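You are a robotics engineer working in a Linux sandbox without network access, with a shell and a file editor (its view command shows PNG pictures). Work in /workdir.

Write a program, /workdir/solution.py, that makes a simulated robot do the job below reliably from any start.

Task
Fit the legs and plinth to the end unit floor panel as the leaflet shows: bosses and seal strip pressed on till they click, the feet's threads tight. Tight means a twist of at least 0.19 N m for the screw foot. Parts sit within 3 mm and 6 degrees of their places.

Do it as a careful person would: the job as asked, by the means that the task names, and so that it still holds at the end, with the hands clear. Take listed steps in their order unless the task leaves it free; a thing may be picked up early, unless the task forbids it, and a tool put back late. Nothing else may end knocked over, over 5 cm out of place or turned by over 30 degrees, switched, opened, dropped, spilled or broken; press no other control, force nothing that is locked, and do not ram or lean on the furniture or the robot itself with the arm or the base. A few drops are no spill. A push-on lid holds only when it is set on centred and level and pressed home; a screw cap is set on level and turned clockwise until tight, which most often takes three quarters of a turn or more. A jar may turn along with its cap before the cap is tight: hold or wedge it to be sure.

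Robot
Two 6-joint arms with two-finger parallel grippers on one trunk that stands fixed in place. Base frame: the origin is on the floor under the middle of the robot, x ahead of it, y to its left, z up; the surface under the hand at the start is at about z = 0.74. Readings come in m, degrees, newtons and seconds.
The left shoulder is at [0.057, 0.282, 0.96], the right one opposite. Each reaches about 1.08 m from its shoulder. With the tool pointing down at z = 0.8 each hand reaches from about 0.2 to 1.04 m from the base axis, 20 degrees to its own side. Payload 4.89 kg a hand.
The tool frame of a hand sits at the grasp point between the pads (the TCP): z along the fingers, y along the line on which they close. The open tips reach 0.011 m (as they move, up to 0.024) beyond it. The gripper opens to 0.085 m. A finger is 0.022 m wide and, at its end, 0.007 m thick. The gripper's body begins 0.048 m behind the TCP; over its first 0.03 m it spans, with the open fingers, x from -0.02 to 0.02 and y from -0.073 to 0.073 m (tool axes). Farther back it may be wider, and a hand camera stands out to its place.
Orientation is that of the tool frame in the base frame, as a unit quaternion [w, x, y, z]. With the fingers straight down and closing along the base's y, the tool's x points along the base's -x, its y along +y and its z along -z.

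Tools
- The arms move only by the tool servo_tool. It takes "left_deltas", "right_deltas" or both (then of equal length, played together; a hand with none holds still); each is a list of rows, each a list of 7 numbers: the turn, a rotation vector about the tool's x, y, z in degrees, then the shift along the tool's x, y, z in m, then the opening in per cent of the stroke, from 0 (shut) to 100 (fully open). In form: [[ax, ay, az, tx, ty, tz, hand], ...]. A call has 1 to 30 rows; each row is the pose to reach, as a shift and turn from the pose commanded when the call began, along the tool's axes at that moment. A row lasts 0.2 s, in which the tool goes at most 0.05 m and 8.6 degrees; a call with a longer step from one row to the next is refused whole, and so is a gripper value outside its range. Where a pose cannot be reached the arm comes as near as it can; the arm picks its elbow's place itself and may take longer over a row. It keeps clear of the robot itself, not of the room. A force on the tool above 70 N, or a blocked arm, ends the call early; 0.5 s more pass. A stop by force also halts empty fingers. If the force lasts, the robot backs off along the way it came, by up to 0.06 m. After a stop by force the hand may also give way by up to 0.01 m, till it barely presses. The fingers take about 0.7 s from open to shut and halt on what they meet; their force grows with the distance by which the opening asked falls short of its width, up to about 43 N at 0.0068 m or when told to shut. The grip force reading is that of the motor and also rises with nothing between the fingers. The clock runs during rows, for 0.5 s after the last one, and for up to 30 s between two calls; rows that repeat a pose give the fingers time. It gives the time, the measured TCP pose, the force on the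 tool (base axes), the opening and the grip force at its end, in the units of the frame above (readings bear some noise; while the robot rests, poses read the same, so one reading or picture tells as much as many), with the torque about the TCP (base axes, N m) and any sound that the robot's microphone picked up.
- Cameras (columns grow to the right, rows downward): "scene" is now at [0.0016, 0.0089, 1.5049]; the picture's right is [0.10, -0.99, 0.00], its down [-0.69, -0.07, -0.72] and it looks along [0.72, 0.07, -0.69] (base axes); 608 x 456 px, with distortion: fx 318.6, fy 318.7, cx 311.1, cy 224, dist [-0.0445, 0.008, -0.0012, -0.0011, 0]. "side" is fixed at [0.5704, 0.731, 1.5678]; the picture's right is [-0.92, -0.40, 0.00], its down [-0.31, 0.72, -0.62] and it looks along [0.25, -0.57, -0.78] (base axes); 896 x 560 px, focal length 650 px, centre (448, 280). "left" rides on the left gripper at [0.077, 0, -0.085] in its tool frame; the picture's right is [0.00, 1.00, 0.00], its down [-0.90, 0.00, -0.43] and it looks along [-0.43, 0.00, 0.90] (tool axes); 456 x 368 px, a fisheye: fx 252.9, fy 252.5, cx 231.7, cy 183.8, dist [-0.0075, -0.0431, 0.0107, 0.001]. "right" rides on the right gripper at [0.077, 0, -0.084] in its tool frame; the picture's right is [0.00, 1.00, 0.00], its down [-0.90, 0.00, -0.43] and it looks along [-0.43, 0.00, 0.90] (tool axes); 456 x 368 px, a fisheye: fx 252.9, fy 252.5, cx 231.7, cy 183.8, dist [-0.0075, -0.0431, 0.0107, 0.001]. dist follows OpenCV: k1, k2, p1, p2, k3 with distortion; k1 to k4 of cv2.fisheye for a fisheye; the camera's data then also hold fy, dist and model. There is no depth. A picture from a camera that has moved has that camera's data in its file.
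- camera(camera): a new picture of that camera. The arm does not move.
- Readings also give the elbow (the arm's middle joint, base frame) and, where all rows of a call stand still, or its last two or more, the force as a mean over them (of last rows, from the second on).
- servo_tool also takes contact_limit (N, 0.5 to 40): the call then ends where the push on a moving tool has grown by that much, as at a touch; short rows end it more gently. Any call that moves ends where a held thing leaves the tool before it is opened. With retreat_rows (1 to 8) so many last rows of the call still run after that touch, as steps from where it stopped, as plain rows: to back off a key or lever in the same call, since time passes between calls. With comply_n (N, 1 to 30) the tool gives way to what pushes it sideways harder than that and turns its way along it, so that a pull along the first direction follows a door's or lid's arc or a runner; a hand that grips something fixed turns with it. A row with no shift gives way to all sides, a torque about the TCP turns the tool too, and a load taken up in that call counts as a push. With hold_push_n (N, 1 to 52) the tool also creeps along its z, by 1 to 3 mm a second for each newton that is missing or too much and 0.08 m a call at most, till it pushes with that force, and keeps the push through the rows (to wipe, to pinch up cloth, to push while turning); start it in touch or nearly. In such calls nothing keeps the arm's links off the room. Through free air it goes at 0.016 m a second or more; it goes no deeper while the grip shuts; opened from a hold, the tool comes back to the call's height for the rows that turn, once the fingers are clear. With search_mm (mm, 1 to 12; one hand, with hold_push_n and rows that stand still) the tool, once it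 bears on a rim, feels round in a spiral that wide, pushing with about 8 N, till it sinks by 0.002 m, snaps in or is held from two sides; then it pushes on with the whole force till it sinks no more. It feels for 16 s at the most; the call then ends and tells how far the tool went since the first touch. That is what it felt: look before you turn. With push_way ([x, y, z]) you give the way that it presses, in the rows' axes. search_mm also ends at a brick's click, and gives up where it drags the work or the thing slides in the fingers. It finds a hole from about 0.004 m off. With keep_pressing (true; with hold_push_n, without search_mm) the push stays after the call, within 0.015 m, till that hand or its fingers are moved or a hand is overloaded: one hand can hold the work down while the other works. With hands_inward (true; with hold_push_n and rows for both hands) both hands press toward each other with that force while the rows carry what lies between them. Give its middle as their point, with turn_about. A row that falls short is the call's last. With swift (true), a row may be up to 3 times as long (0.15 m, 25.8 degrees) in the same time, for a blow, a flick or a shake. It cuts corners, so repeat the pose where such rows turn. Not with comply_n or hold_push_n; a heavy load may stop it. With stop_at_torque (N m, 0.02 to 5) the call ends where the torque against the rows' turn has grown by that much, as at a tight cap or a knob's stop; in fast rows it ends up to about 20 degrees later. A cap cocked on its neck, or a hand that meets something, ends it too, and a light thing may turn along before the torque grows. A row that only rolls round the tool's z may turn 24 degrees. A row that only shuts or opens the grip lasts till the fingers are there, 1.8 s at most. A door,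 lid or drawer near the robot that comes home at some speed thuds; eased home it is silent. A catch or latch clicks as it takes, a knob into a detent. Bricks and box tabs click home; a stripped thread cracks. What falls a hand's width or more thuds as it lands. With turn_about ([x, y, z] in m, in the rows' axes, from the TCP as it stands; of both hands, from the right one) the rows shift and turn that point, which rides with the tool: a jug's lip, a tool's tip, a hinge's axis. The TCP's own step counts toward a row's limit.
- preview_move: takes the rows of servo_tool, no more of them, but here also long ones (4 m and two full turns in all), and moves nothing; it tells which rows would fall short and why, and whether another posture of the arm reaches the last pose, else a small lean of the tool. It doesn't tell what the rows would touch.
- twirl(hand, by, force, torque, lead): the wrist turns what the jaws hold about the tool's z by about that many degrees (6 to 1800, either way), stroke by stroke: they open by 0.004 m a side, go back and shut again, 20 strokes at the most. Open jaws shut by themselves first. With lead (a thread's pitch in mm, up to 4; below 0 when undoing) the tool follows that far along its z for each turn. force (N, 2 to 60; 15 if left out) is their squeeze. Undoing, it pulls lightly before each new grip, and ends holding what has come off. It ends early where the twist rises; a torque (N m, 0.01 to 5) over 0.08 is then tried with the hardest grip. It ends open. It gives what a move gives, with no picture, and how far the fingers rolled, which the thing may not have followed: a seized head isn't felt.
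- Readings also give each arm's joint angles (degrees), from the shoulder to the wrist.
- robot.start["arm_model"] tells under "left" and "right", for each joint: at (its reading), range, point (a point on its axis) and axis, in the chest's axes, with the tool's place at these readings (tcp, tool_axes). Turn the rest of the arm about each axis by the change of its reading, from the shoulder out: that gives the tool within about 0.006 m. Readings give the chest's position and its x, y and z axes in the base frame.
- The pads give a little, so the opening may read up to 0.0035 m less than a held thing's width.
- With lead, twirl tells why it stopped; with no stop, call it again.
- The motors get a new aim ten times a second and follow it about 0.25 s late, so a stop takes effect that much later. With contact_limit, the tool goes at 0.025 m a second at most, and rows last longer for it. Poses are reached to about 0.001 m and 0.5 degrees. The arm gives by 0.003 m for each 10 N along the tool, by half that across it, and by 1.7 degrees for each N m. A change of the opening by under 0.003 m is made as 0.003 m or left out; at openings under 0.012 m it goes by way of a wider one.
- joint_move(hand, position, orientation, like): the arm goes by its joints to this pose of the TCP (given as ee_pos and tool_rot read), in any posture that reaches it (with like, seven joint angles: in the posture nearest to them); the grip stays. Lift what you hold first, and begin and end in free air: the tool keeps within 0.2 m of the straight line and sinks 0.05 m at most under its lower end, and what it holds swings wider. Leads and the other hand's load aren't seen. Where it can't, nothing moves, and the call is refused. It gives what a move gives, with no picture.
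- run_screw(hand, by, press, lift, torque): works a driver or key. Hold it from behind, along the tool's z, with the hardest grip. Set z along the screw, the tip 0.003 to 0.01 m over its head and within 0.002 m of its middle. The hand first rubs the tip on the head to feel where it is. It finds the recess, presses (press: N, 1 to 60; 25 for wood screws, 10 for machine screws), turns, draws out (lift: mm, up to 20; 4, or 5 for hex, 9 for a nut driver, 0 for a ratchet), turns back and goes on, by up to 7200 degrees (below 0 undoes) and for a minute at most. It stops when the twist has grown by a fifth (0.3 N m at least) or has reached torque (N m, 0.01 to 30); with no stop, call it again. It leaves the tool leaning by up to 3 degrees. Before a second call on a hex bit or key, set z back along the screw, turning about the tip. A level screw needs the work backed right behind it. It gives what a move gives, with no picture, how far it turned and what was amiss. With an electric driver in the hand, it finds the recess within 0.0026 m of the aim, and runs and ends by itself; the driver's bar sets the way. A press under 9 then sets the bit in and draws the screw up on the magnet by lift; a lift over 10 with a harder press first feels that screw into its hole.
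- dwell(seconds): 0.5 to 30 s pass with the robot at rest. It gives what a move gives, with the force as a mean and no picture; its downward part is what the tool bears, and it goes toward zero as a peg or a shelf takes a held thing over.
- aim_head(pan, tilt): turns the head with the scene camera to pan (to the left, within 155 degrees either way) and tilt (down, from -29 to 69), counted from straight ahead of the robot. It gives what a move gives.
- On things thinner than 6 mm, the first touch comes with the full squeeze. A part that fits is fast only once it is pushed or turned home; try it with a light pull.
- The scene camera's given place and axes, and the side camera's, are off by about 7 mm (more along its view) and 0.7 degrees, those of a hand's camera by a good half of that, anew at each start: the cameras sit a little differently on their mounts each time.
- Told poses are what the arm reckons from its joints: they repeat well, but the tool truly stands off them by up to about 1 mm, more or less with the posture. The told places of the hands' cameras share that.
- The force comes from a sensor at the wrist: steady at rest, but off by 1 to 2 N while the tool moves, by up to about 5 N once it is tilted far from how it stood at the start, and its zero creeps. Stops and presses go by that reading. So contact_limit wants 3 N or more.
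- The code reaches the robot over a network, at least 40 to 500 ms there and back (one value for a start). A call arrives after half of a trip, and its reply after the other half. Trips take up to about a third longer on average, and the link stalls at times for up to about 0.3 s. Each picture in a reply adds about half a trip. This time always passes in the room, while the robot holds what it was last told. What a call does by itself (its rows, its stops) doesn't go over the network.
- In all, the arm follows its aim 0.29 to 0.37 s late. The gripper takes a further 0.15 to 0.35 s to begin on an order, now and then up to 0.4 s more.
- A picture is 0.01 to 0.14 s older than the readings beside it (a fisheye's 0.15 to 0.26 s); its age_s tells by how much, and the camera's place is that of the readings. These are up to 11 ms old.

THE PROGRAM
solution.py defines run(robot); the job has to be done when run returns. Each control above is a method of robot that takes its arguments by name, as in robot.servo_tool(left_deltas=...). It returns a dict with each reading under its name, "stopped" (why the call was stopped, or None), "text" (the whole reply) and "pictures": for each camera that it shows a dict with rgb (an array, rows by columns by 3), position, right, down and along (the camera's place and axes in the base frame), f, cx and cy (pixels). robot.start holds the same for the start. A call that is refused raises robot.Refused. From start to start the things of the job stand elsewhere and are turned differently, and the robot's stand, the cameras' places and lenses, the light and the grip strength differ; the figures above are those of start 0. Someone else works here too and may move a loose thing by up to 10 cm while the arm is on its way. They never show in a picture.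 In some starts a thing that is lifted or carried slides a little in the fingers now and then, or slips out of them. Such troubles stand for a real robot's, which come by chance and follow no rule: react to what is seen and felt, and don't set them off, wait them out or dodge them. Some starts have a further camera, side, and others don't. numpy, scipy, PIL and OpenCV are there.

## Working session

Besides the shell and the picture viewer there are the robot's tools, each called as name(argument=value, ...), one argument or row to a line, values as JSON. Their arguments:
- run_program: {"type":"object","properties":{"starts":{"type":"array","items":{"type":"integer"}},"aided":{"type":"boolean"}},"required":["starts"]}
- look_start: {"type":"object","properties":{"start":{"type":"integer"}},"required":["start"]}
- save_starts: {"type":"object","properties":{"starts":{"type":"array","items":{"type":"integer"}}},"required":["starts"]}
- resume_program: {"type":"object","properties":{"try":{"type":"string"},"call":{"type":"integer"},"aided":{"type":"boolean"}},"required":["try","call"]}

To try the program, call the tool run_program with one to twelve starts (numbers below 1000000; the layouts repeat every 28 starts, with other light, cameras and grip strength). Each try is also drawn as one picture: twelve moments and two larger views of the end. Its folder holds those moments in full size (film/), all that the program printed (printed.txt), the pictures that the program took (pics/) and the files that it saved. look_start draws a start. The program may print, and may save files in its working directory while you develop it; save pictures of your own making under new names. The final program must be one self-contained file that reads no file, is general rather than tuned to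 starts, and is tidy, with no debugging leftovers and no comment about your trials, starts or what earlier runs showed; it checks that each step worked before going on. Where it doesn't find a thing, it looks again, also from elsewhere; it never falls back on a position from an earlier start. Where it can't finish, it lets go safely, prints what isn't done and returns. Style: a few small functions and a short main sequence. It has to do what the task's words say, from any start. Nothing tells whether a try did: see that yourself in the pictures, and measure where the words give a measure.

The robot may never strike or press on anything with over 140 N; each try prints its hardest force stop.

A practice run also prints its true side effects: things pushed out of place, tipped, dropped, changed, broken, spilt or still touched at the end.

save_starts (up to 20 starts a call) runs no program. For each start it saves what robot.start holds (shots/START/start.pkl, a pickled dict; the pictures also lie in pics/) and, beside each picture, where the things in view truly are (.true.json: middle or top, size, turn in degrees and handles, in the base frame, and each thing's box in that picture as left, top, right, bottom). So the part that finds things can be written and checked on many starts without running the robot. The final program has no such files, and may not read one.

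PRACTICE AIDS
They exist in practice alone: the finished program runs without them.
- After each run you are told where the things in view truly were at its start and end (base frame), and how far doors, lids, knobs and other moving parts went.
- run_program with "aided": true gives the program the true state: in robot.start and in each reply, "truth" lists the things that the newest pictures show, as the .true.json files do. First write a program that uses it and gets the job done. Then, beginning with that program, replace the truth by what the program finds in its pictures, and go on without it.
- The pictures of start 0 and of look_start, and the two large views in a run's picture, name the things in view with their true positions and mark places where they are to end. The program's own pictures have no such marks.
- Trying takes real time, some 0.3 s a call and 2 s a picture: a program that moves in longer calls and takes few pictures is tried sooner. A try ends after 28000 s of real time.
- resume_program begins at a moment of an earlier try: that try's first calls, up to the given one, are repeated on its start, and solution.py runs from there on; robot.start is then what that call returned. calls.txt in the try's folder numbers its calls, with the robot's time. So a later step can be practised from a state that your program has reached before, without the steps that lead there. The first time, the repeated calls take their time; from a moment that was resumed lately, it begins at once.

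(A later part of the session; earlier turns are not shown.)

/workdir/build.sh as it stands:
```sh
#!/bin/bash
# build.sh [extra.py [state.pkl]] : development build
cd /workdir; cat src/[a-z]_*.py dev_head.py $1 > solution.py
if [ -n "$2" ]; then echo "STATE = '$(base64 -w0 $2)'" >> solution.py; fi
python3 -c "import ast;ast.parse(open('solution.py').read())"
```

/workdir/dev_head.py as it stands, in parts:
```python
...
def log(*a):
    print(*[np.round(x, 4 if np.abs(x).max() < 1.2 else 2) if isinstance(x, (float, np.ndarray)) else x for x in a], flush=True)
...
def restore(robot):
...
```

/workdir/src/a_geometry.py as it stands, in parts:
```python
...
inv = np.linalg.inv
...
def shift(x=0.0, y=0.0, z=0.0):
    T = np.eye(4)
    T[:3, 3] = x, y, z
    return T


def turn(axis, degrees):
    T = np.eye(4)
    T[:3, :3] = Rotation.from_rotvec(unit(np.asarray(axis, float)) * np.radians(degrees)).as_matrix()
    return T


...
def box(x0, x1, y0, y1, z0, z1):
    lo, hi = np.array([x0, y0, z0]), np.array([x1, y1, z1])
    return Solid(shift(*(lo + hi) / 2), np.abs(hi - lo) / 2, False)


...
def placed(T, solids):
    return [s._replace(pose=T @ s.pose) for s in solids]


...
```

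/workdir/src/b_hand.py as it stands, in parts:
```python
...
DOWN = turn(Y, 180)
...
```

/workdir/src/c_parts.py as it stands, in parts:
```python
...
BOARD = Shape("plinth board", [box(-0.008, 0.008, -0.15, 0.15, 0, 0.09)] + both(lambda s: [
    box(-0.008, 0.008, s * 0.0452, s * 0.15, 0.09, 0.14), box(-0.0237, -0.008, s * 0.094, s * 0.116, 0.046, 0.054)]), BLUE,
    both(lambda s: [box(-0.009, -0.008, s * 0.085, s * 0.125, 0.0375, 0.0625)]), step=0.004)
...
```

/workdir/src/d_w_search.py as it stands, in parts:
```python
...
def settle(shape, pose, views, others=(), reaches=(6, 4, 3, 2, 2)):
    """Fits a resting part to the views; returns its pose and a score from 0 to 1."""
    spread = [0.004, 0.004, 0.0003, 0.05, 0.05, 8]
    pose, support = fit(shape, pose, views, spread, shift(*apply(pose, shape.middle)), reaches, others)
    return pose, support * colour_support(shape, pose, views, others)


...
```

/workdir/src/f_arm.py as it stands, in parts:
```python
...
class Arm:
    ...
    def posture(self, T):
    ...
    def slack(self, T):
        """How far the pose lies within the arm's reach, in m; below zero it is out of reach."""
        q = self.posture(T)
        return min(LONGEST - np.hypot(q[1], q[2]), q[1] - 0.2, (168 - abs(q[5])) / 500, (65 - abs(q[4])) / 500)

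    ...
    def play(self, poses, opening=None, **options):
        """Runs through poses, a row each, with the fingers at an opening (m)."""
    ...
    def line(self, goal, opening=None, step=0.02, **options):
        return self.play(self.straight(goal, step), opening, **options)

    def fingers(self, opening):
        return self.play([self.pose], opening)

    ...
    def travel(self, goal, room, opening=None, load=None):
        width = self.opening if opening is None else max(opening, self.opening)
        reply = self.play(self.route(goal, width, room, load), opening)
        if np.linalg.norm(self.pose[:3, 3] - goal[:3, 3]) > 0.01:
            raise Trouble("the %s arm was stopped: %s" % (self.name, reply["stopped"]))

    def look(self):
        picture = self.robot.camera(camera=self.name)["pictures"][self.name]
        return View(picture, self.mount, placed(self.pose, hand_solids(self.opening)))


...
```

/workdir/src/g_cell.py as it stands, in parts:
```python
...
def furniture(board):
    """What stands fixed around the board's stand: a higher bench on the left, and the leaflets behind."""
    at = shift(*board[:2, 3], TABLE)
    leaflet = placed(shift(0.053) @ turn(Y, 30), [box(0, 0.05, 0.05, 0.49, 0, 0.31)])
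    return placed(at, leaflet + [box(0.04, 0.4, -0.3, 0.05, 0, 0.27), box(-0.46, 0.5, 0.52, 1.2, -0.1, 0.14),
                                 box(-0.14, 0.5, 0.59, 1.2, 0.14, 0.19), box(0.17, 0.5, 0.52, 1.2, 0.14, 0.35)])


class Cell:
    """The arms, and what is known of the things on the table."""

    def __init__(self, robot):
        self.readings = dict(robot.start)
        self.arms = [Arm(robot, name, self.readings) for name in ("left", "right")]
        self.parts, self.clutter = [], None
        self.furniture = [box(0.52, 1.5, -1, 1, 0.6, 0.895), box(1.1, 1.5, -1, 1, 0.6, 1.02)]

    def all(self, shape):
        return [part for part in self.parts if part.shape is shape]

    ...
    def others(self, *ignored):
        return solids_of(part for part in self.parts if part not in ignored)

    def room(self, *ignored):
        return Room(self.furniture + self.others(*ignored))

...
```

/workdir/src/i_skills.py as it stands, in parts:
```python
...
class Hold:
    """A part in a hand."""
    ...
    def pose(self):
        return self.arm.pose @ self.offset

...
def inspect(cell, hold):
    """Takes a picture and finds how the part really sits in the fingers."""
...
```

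View /workdir/v/a.png

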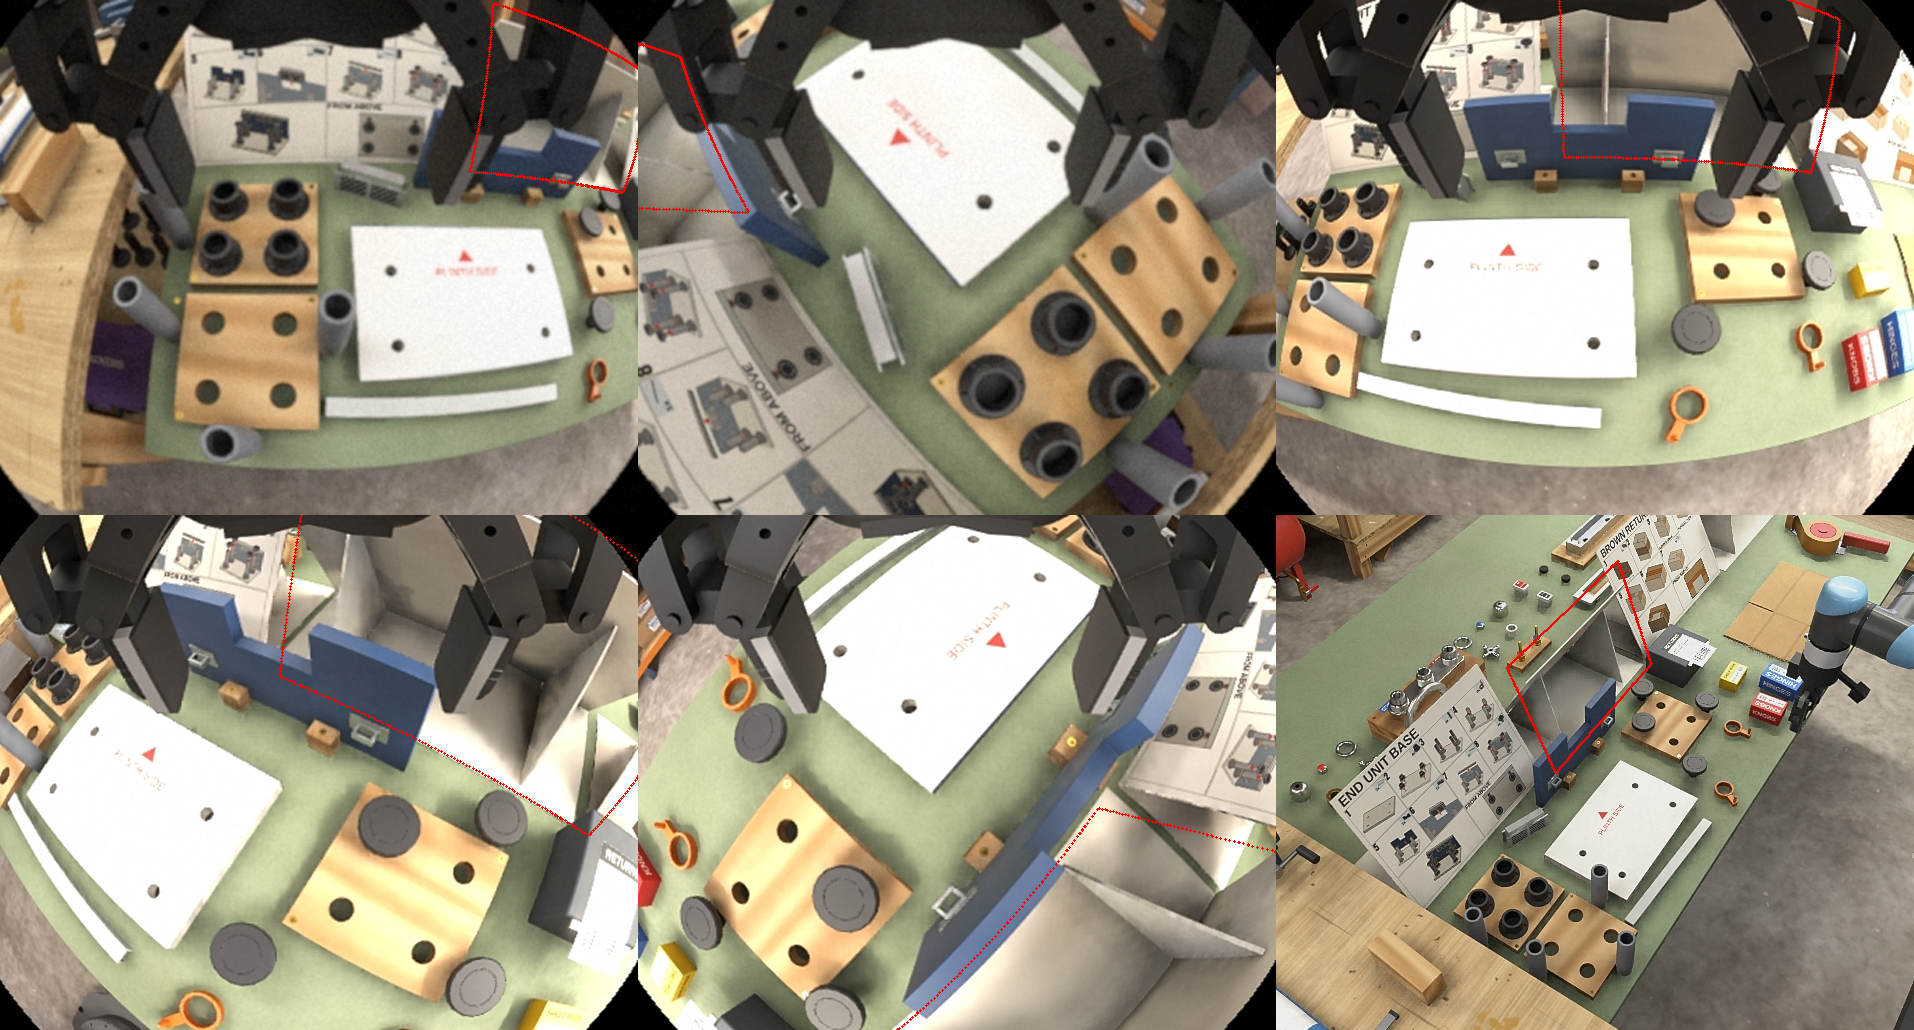

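```bash
cd /workdir && export OMP_NUM_THREADS=1 && python3 - <<'E'
p='src/g_cell.py'; s=open(p).read()
a=s.index("    leaflet = placed"); b=s.index("class Cell")
s=s[:a]+'''    leaflets = placed(shift(0.053) @ turn(Y, 30), [box(0, 0.05, 0.05, 0.49, 0, 0.31)]) + placed(
        shift(0.04) @ turn(Y, 20), [box(0, 0.1, -0.8, 0.05, 0, 0.2)]) + [box(0.085, 0.4, -0.8, 0.05, 0, 0.28)]
    bench = [box(-0.46, 0.5, 0.52, 1.2, -0.1, 0.14), box(-0.14, 0.5, 0.59, 1.2, 0.14, 0.19), box(0.17, 0.5, 0.52, 1.2, 0.14, 0.35)]
    return placed(at, leaflets + bench)


'''+s[b:]
open(p,'w').write(s)
E
cat > ex7.py <<'E'
def run(robot):
    cell,resumed=restore(robot)
    R=cell.readings; arm=cell.arms[1]
    def st(t): log(t,'t',R['time_s'],'D',1000*(inv(edge)@arm.pose)[2,3],'w',R[arm.name+'_gripper_width'],'F',arm.force,'T',np.array(R[arm.name+'_torque']))
    board=cell.all(BOARD)[0]; cell.furniture=furniture(board.pose)
    for half,lean,back in ((0,-25,0.004),(0,-25,0.007),(0,-42,0.0),(0,-42,0.004),(180,42,0.0)):
        G=shift(-0.006,0,0.14)@turn(Z,half)@DOWN@turn(Y,lean)
        if half: log(arm.slack(board.pose@G@shift(z=0.02)),arm.posture(board.pose@G))
        arm.travel(board.pose@G@shift(z=-0.045), cell.room(), 0.054)
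        board.pose, score = settle(BOARD, board.pose, [arm.look()], cell.others(board))
        edge=board.pose@G; log('==',half,lean,back,score,board.pose[:3,3])
        arm.line(edge@shift(z=0.026),contact_limit=4); st('in')
        if back: arm.line(arm.pose@shift(z=-back))
        arm.fingers(0.085); st('85')
        hold=Hold(arm,board,None,board.pose); p0=arm.pose
        arm.line(shift(z=0.01)@p0,step=0.01); st('up')
        arm.play([arm.pose]*15); st('wait')
        if arm.opening<0.07:
            inspect(cell,hold)
        arm.line(p0)
        arm.fingers(0.05); arm.line(arm.pose@shift(z=-0.06))
E
./build.sh ex7.py runs/008_start2/state_172.pkl
```

```text
(no output)
```

resume_program(
  try="008_start2",
  call=172,
)

```text
start 2: the program ran to its end; ended at 503 s after 51 calls; force stops 0; side effects: none; picture: runs/011_start2/film.png
truly, at the start (base frame, m): end unit floor panel middle [0.8, -0.05, 0.749], turned -90.0 degrees; leg tube middle [0.756, 0.322, 0.805], turned 170.0 degrees; leg tube middle [0.887, 0.33, 0.805], turned -22.0 degrees; leg tube middle [0.631, 0.221, 0.805], turned 46.0 degrees; leg tube middle [0.745, 0.13, 0.805], turned -175.0 degrees; plinth peg ring middle [0.655, -0.253, 0.755], turned 61.0 degrees; plinth peg ring middle [0.719, -0.435, 0.755], turned 92.0 degrees; notched plinth board middle [0.975, -0.15, 0.816], turned -90.0 degrees; plinth vent grille middle [0.969, 0.069, 0.765], turned -110.0 degrees; leg boss middle [0.854, 0.267, 0.768], turned -90.0 degrees; screw foot middle [0.965, -0.407, 0.761], turned 86.0 degrees; leg boss middle [0.854, 0.183, 0.768], turned -90.0 degrees; screw foot middle [0.814, -0.454, 0.761], turned -128.0 degrees; leg boss middle [0.936, 0.267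, 0.768], turned -90.0 degrees; screw foot middle [0.906, -0.313, 0.761], turned -90.0 degrees; leg boss middle [0.936, 0.183, 0.768], turned -90.0 degrees
truly, at the end (base frame, m): end unit floor panel middle [0.8, -0.05, 0.749], turned -90.0 degrees; leg tube middle [0.834, 0.055, 0.828], turned 80.0 degrees; leg tube middle [0.739, 0.054, 0.828], turned -127.0 degrees; leg tube middle [0.833, -0.155, 0.828], turned 16.0 degrees; leg tube middle [0.738, -0.155, 0.828], turned 171.0 degrees; plinth peg ring middle [0.847, 0.054, 0.806], turned -98.0 degrees; plinth peg ring middle [0.846, -0.156, 0.806], turned -96.0 degrees; notched plinth board middle [0.976, -0.149, 0.816], turned -90.0 degrees; plinth vent grille middle [0.969, 0.069, 0.765], turned -110.0 degrees; leg boss middle [0.739, 0.055, 0.769], turned -150.0 degrees; screw foot middle [0.965, -0.407, 0.761], turned 86.0 degrees; leg boss middle [0.834, 0.055, 0.769], turned -105.0 degrees; screw foot middle [0.814, -0.454, 0.761], turned -128.0 degrees; leg boss middle [0.738, -0.155, 0.769], turned -120.0 degrees; screw foot middle [0.906, -0.313, 0.761], turned -90.0 degrees; leg boss middle [0.833, -0.155, 0.769], turned -120.0 degrees
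    #174 pic right
== 0 -25 0.004 0.5861 [ 0.9851 -0.1493  0.7454]
    #175 391s servo_tool {'contact_limit': 4} stopped in row 5 (right hand): TOUCH 
in t 391.4 D 18.56 w 0.0545 F [0.  0.2 0.7] T [-0.01  0.04  0.02]
85 t 398.5 D 15.05 w 0.0617 F [ 0.7  0.1 -2. ] T [-0.01  0.02 -0.01]
up t 399.8 D 6.67 w 0.0617 F [ 0.6  0.1 -5.8] T [-0.01  0.01 -0.02]
wait t 403.8 D 6.85 w 0.0617 F [ 0.8  0.3 -5.8] T [-0.04  0.03 -0.04]
    #180 pic right
  held 0.6597 [ 0.0584  0.3208 -0.0219 -0.0834 -0.1862  0.0439]
    #185 pic right
== 0 -25 0.007 0.3327 [ 0.9848 -0.149   0.7545]
    #186 415s servo_tool {'contact_limit': 4}  
in t 414.9 D 25.71 w 0.054 F [ 1.1  0.3 -1.3] T [-0.01  0.09  0.01]
85 t 418.4 D 17.93 w 0.0864 F [ 0.9 -1.2 -0.3] T [0.01 0.01 0.06]
up t 419.7 D 9.55 w 0.0859 F [ 1.2  0.5 -2.1] T [ 0.01  0.07 -0.02]
wait t 423.6 D 9.14 w 0.0864 F [ 1.3 -0.6 -0.4] T [-0.11  0.1  -0.08]
    #195 pic right
== 0 -42 0.0 0.3679 [ 0.9847 -0.1473  0.7542]
    #196 435s servo_tool {'contact_limit': 4} stopped in row 5 (right hand): TOUCH 
in t 434.6 D 20.33 w 0.054 F [ 1.1  0.5 -2.3] T [-0.01 -0.07 -0.04]
85 t 440.6 D 20.26 w 0.0619 F [ 0.8  0.1 -2.2] T [ 0.01 -0.08  0.04]
up t 442.0 D 14.59 w 0.0619 F [ 0.6  0.2 -7.1] T [ 0.03 -0.19 -0.03]
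wait t 446.0 D 14.52 w 0.0619 F [ 0.8  0.2 -6.9] T [ 0.02 -0.16 -0.03]
    #200 pic right
  held 0.4034 [ 0.4928 -0.1399 -0.0601 -0.1046 -0.1562 -0.1336]
    #205 pic right
== 0 -42 0.004 0.3087 [ 0.9852 -0.1474  0.7621]
    #206 458s servo_tool {'contact_limit': 4}  
in t 457.7 D 25.72 w 0.0545 F [ 0.9  0.  -2.5] T [ 0.03 -0.09  0.02]
85 t 464.8 D 21.28 w 0.0869 F [ 1.5  0.3 -0.3] T [-0.02 -0.14 -0.02]
up t 466.1 D 14.56 w 0.0859 F [ 0.9  0.6 -2.6] T [ 0.   -0.1  -0.03]
wait t 470.0 D 14.63 w 0.0859 F [ 0.9  0.7 -2.7] T [ 0.03 -0.07 -0.01]
    #212 473s servo_tool {} stopped in row 1 (right hand): the held thing left the tool; the commanded pose is now the measured one 
-0.0094 [  10.27    0.72    0.05   41.89   -6.9  -172.56]
    #216 pic right
== 180 42 0.0 0.2866 [ 0.982  -0.1479  0.7621]
    #217 487s servo_tool {'contact_limit': 4}  
in t 486.8 D 25.79 w 0.0535 F [ 1.   0.2 -2.3] T [ 0.01 -0.07  0.02]
85 t 492.7 D 24.97 w 0.0869 F [ 1.7 -0.1  0.1] T [-0.03 -0.11 -0.02]
up t 494.1 D 17.66 w 0.0864 F [ 1.9 -0.4 -0.4] T [-0.05 -0.13  0.05]
wait t 498.0 D 17.58 w 0.0859 F [1.2 0.8 0. ] T [ 0.07 -0.13 -0.1 ]
```

```bash
cd /workdir && grep -v " pic " runs/011_start2/printed.txt | head -12
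```

```text
== 0 -25 0.004 0.5861 [ 0.9851 -0.1493  0.7454]
    #175 391s servo_tool {'contact_limit': 4} stopped in row 5 (right hand): TOUCH 
in t 391.4 D 18.56 w 0.0545 F [0.  0.2 0.7] T [-0.01  0.04  0.02]
85 t 398.5 D 15.05 w 0.0617 F [ 0.7  0.1 -2. ] T [-0.01  0.02 -0.01]
up t 399.8 D 6.67 w 0.0617 F [ 0.6  0.1 -5.8] T [-0.01  0.01 -0.02]
wait t 403.8 D 6.85 w 0.0617 F [ 0.8  0.3 -5.8] T [-0.04  0.03 -0.04]
  held 0.6597 [ 0.0584  0.3208 -0.0219 -0.0834 -0.1862  0.0439]
== 0 -25 0.007 0.3327 [ 0.9848 -0.149   0.7545]
    #186 415s servo_tool {'contact_limit': 4}  
in t 414.9 D 25.71 w 0.054 F [ 1.1  0.3 -1.3] T [-0.01  0.09  0.01]
85 t 418.4 D 17.93 w 0.0864 F [ 0.9 -1.2 -0.3] T [0.01 0.01 0.06]
up t 419.7 D 9.55 w 0.0859 F [ 1.2  0.5 -2.1] T [ 0.01  0.07 -0.02]
```

```bash
cd /workdir; ls; ls src runs; wc -l src/*; cat build.sh dev_head.py
```

```text
build.sh
dev.py
dev_head.py
ex1.py
ex2.py
ex3.py
ex4.py
ex5.py
ex6.py
ex7.py
m1.py
m2.py
m3.py
m4.py
m5.pkl
m5.py
mock.py
mont.py
off.py
pics
plotall.py
runs
shots
solution.py
src
start0
t_b.py
t_c.py
t_f.py
t_g.py
t_m.py
t_plan.py
t_survey.py
t_tri.py
truths.py
v
runs:
002_start3
004_start0
005_start2
006_start1
006_start15
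006_start23
006_start7
007_start2
008_start2
009_start2
010_start2
011_start2

src:
a_geometry.py
b_hand.py
c_parts.py
d_view.py
d_w_search.py
e_room.py
f_arm.py
g_cell.py
h_plan.py
i_skills.py
  146 src/a_geometry.py
   28 src/b_hand.py
   74 src/c_parts.py
  144 src/d_view.py
  178 src/d_w_search.py
   17 src/e_room.py
  178 src/f_arm.py
   80 src/g_cell.py
  103 src/h_plan.py
   63 src/i_skills.py
 1011 total
#!/bin/bash
# build.sh [extra.py [state.pkl]] : development build
cd /workdir; cat src/[a-z]_*.py dev_head.py $1 > solution.py
if [ -n "$2" ]; then echo "STATE = '$(base64 -w0 $2)'" >> solution.py; fi
python3 -c "import ast;ast.parse(open('solution.py').read())"
import pickle, os, time, base64
np.set_printoptions(suppress=True, precision=4, linewidth=200)
def log(*a):
    print(*[np.round(x, 4 if np.abs(x).max() < 1.2 else 2) if isinstance(x, (float, np.ndarray)) else x for x in a], flush=True)
class Dev:
    def __init__(s, robot, n=0): s.robot, s.n, s.start, s.Refused, s.last = robot, n, robot.start, robot.Refused, robot.start
    def __getattr__(s, k):
        def f(**a):
            r = getattr(s.robot, k)(**a); s.n += 1; s.last = r
            extra = [l for l in r['text'].split('\n') if not l.startswith(('time_s', 'left_', 'right_', 'chest', 'head pan', 'stopped')) and 'joints allow' not in l and l.strip()]
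            if k != 'camera' and (extra or r['stopped'] or set(a) - {'left_deltas', 'right_deltas'}):
                print('    #%d %.0fs %s' % (s.n, r['time_s'], k), {x: (np.round(y, 2).tolist()) for x, y in a.items() if not x.endswith('deltas') and x != 'hand'}, (r['stopped'] or '').replace('the force on the tool changed by as much as was asked; the commanded pose now lies on the row'+chr(39)+'s line, as far along as the tool got', 'TOUCH'), ' / '.join(extra)[:400], flush=True)
            if k == 'camera': print('    #%d pic %s' % (s.n, a['camera']))
            return r
        return f
SHAPES = {s.name: s for s in KIT}
def save(cell, label):
    dev = cell.arms[0].robot
    st = dict(n=dev.n, parts=[{**vars(p), 'shape': p.shape.name} for p in cell.parts], furniture=[tuple(s) for s in cell.furniture], clutter=cell.clutter,
              arms=[(a.mount, a.asked) for a in cell.arms], model=dev.start['arm_model'], readings={k: v for k, v in cell.readings.items() if k not in ('pictures', 'truth')})
    pickle.dump(st, open('state_%d.pkl' % dev.n, 'wb')); print('== saved', label, 'call', dev.n, 't', cell.readings['time_s'], flush=True)
def restore(robot):
    if 'STATE' not in globals(): return Cell(Dev(robot)), False
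    st = pickle.loads(base64.b64decode(STATE)); dev = Dev(robot, st['n'])
    dev.start = {**st['readings'], **robot.start, 'arm_model': st['model']}
    cell = Cell(dev); cell.furniture = [Solid(*s) for s in st['furniture']]; cell.clutter = st['clutter']
    for d in st['parts']:
        p = Part(SHAPES[d['shape']], d['pose']); vars(p).update({k: v for k, v in d.items() if k != 'shape'}); cell.parts.append(p)
    for a, (m, asked) in zip(cell.arms, st['arms']): a.mount, a.asked = m, asked
    return cell, True
def mm(T): return as_vector(T)*[1e3,1e3,1e3,1,1,1]
```

```bash
cd /workdir; cat src/a_geometry.py src/b_hand.py src/c_parts.py
```

```text
import itertools
from collections import namedtuple

import cv2
import numpy as np
from scipy import ndimage
from scipy.spatial import cKDTree
from scipy.spatial.transform import Rotation

# ---------------------------------------------------------------- poses (4 x 4 matrices, m and degrees)

X, Y, Z = np.eye(3)
inv = np.linalg.inv


def unit(v):
    return v / (np.linalg.norm(v, axis=-1, keepdims=True) + 1e-12)


def shift(x=0.0, y=0.0, z=0.0):
    T = np.eye(4)
    T[:3, 3] = x, y, z
    return T


def turn(axis, degrees):
    T = np.eye(4)
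    T[:3, :3] = Rotation.from_rotvec(unit(np.asarray(axis, float)) * np.radians(degrees)).as_matrix()
    return T


def nudge(v):
    """The pose of a shift v[:3] and a rotation vector v[3:] in degrees."""
    T = shift(*v[:3])
    T[:3, :3] = Rotation.from_rotvec(np.radians(v[3:6])).as_matrix()
    return T


def as_vector(T):
    return np.r_[T[:3, 3], np.degrees(Rotation.from_matrix(T[:3, :3]).as_rotvec())]


def apply(T, points):
    return np.asarray(points, float) @ T[:3, :3].T + T[:3, 3]


def heading(v):
    return np.degrees(np.arctan2(v[1], v[0]))


def tilt(T):
    return np.degrees(np.arccos(np.clip(T[2, 2], -1, 1)))


def wrap(degrees):
    return (degrees + 180) % 360 - 180


# ---------------------------------------------------------------- solids: boxes and upright cylinders

Solid = namedtuple("Solid", "pose half round")


def box(x0, x1, y0, y1, z0, z1):
    lo, hi = np.array([x0, y0, z0]), np.array([x1, y1, z1])
    return Solid(shift(*(lo + hi) / 2), np.abs(hi - lo) / 2, False)


def rod(radius, z0, z1, x=0.0, y=0.0):
    return Solid(shift(x, y, (z0 + z1) / 2), np.array([radius, radius, abs(z1 - z0) / 2]), True)


def placed(T, solids):
    return [s._replace(pose=T @ s.pose) for s in solids]


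def distance(solids, points):
    """Signed distance from each point to the nearest solid."""
    best = np.full(len(points), 1.0)
    for s in solids:
        p = (points - s.pose[:3, 3]) @ s.pose[:3, :3]
        if s.round:
            d = np.c_[np.hypot(p[:, 0], p[:, 1]) - s.half[0], np.abs(p[:, 2]) - s.half[2]]
        else:
            d = np.abs(p) - s.half
        best = np.minimum(best, np.linalg.norm(np.maximum(d, 0), axis=1) + np.minimum(d.max(1), 0))
    return best


def hidden(solids, eye, points, grow=0.0):
    """Whether a solid stands between the eye and each point."""
    out = np.zeros(len(points), bool)
    for s in solids:
        o = (eye - s.pose[:3, 3]) @ s.pose[:3, :3]
        d = (points - eye) @ s.pose[:3, :3] + 1e-12
        half = s.half + grow
        a, b = (-half - o) / d, (half - o) / d
        near, far = np.minimum(a, b).max(1), np.maximum(a, b).min(1)
        if s.round:
            dd, od = (d[:, :2] ** 2).sum(1), d[:, :2] @ o[:2]
            root = np.sqrt(np.maximum(od ** 2 - dd * (o[:2] @ o[:2] - half[0] ** 2), 0))
            near, far = np.maximum(near, (-od - root) / dd), np.minimum(far, (-od + root) / dd)
        out |= np.maximum(near, 0) < np.minimum(far, 1)
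    return out


def lattice(solids, step):
    """Points that fill the solids, their surfaces included."""
    points = []
    for s in solids:
        axes = [np.linspace(-h, h, int(2 * h / step) + 2) for h in s.half]
        p = np.stack(np.meshgrid(*axes), -1).reshape(-1, 3)
        if s.round:
            p[:, :2] *= (np.abs(p[:, :2]).max(1) / (np.hypot(p[:, 0], p[:, 1]) + 1e-12))[:, None]
        points.append(apply(s.pose, p))
    return np.vstack(points)


def outline(solids, eye, step):
    """Points on the edges, rims and silhouettes of the solids, and the direction of the edge at each."""
    points, along = [], []

    def line(s, a, b):
        n = max(2, int(np.linalg.norm(b - a) / step))
        points.append(apply(s.pose, a + np.outer((np.arange(n) + 0.5) / n, b - a)))
        along.append(np.tile(s.pose[:3, :3] @ unit(b - a), (n, 1)))

    for s in solids:
        if s.round:
            a = np.linspace(0, 2 * np.pi, max(12, int(2 * np.pi * s.half[0] / step)), endpoint=False)
            for z in {-s.half[2], s.half[2]}:
                points.append(apply(s.pose, np.c_[s.half[0] * np.cos(a), s.half[0] * np.sin(a), z + 0 * a]))
                along.append(np.c_[-np.sin(a), np.cos(a), 0 * a] @ s.pose[:3, :3].T)
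            o = (eye - s.pose[:3, 3]) @ s.pose[:3, :3]
            if s.half[2] > 0.002 and np.hypot(o[0], o[1]) > 1.05 * s.half[0]:
                for sign in (-1, 1):
                    a = np.arctan2(o[1], o[0]) + sign * np.arccos(s.half[0] / np.hypot(o[0], o[1]))
                    p = s.half[0] * np.array([np.cos(a), np.sin(a), 0])
                    line(s, p - s.half[2] * Z, p + s.half[2] * Z)
        else:
            for i, u, v in itertools.product(range(3), (-1, 1), (-1, 1)):
                if s.half[i] > 0.002:
                    line(s, np.roll([-1, u, v], i) * s.half, np.roll([1, u, v], i) * s.half)
    return np.vstack(points), np.vstack(along)


# ---------------------------------------------------------------- the hand's shape

STROKE = 0.085
DOWN = turn(Y, 180)
CAMERA = shift(0.077, 0, -0.085) @ turn(Y, -25.5) @ turn(Z, 90)


def tip_reach(opening):
    """How far the fingertips reach beyond the TCP."""
    return np.sqrt(0.0575 ** 2 - (opening / 2 - 0.0057) ** 2) - 0.033


def hand_solids(opening):
    w, tip = opening / 2, tip_reach(opening)
    solids = [box(-0.02, 0.02, -0.04, 0.04, -0.09, -0.05), rod(0.039, -0.2, -0.09),
              box(-0.06, -0.03, -0.02, 0.02, -0.12, -0.08)]
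    for s in (-1, 1):
        solids += [box(-0.011, 0.011, s * w, s * (w + 0.0075), tip - 0.038, tip),
                   box(-0.008, 0.008, s * w, s * (w + 0.014), tip - 0.038, tip - 0.012),
                   box(-0.0175, 0.0175, s * min(w + 0.002, 0.022), s * (w + 0.032), -0.06, tip - 0.037),
                   box(-0.0175, 0.0175, s * 0.02, s * (0.06 + w / 3), -0.09, -0.055)]
    return solids


CAMERA_SOLIDS = placed(CAMERA, [box(-0.014, 0.014, -0.014, 0.014, -0.028, 0.001)]) + [
    box(0.035, 0.075, -0.005, 0.005, -0.125, -0.1)]


# ---------------------------------------------------------------- the parts

TABLE = 0.74
THICKNESS = 0.018
LEGS = [(x, y) for x in (0.0335, -0.0615) for y in (0.105, -0.105)]

# Colours as (log red/green, log blue/green, darkest, brightest), relative to the table's green.
GREEN, WOOD = (0, 0, -1.6, 0.8), (0.27, -0.12, -1.6, 0.8)
ORANGE, BLUE = (0.62, -0.55, -1.6, 0.8), (-0.3, 0.7, -2.6, 0.3)


def grey(darkest, brightest):
    return 0.085, 0.2, darkest, brightest


class Shape:
    """A kind of part. marks are further edges on it; rests are the tilts (axis, degrees) at which it can lie,
    the usual ones first; period is the turn about its z after which it looks the same (0: any turn);
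    bore is the radius of a hole right through it."""

    def __init__(self, name, solids, colour, marks=(), rests=((Y, 0),), usual=1, period=360, step=0.003, bore=-1):
        self.name, self.solids, self.colour, self.marks = name, solids, colour, list(marks)
        self.drawn = solids + self.marks
        self.rests, self.usual, self.period, self.step = rests, usual, period, step
        self.points = lattice(solids, 0.008)
        self.middle = self.points.mean(0)
        cloud = np.random.default_rng(0).uniform(self.points.min(0) - 0.016, self.points.max(0) + 0.016, (20000, 3))
        depth = np.maximum(distance(solids, cloud), bore - np.hypot(cloud[:, 0], cloud[:, 1]))
        self.inside, self.around = cloud[depth < -0.001][:90], cloud[(depth > 0.007) & (depth < 0.016)][:110]


def both(make):
    return [solid for s in (1, -1) for solid in make(s)]


PANEL = Shape("floor panel", [box(-0.0995, 0.0995, -0.15, 0.15, -THICKNESS, 0)], grey(0.1, 1.2),
              [rod(0.007, 0, 0, x, y) for x, y in LEGS], step=0.004)
BOSS = Shape("leg boss", [rod(0.029, 0, 0.003), rod(0.0207, 0.003, 0.0315), rod(0.0065, -0.011, 0)], grey(-3.5, -0.4),
             [rod(0.0147, 0.0315, 0.0315)], [(Y, 0), (Y, 26), (Y, 106), (Y, 180)], usual=2, period=0)
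TUBE = Shape("leg tube", [rod(0.0163, 0.026, 0.13), rod(0.0142, 0, 0.026)], grey(-3.5, 0.35),
             [rod(0.011, 0.13, 0.13)], [(Y, 0), (Y, 90)], period=0)
FOOT = Shape("screw foot", [rod(0.0277, 0.0325, 0.0415), rod(0.01, 0, 0.0325)], grey(-3.5, 0.1),
             rests=[(Y, 0), (Y, 61.5), (Y, 180)], period=0)
RING = Shape("peg ring", [rod(0.0206, 0, 0.0135), box(0.02, 0.0446, -0.006, 0.006, 0, 0.012),
                          rod(0.003, 0.012, 0.029, 0.0415)], ORANGE,
             [rod(0.017, 0.0135, 0.0135)], [(Y, 0), (Y, 164), (X, 90), (X, -90)], step=0.002, bore=0.017)
BOARD = Shape("plinth board", [box(-0.008, 0.008, -0.15, 0.15, 0, 0.09)] + both(lambda s: [
    box(-0.008, 0.008, s * 0.0452, s * 0.15, 0.09, 0.14), box(-0.0237, -0.008, s * 0.094, s * 0.116, 0.046, 0.054)]), BLUE,
    both(lambda s: [box(-0.009, -0.008, s * 0.085, s * 0.125, 0.0375, 0.0625)]), step=0.004)
GRILLE = Shape("vent grille", [box(-0.008, 0.008, -0.044, 0.044, 0, 0.05)] + both(lambda s: [
    box(s * 0.009, s * 0.011, -0.051, 0.051, 0, 0.04)]), grey(-1.6, 0.7), rests=[(Y, 0), (Y, 90)], period=180)
STRIP = Shape("seal strip", [box(-0.0105, 0.0105, -0.15, 0.15, 0, 0.012)], grey(-0.7, 1.2), period=180, step=0.005)
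KIT = {PANEL: 1, BOARD: 1, STRIP: 1, GRILLE: 1, RING: 2, TUBE: 4, BOSS: 4, FOOT: 4}


class Part:
    """One of the kit's parts and where it is."""

    def __init__(self, shape, pose):
        self.shape, self.pose, self.fitted = shape, pose, False

    @property
    def solids(self):
        return placed(self.pose, self.shape.solids)

    @property
    def middle(self):
        return apply(self.pose, self.shape.middle)


def solids_of(parts):
    return [solid for part in parts for solid in part.solids]
```

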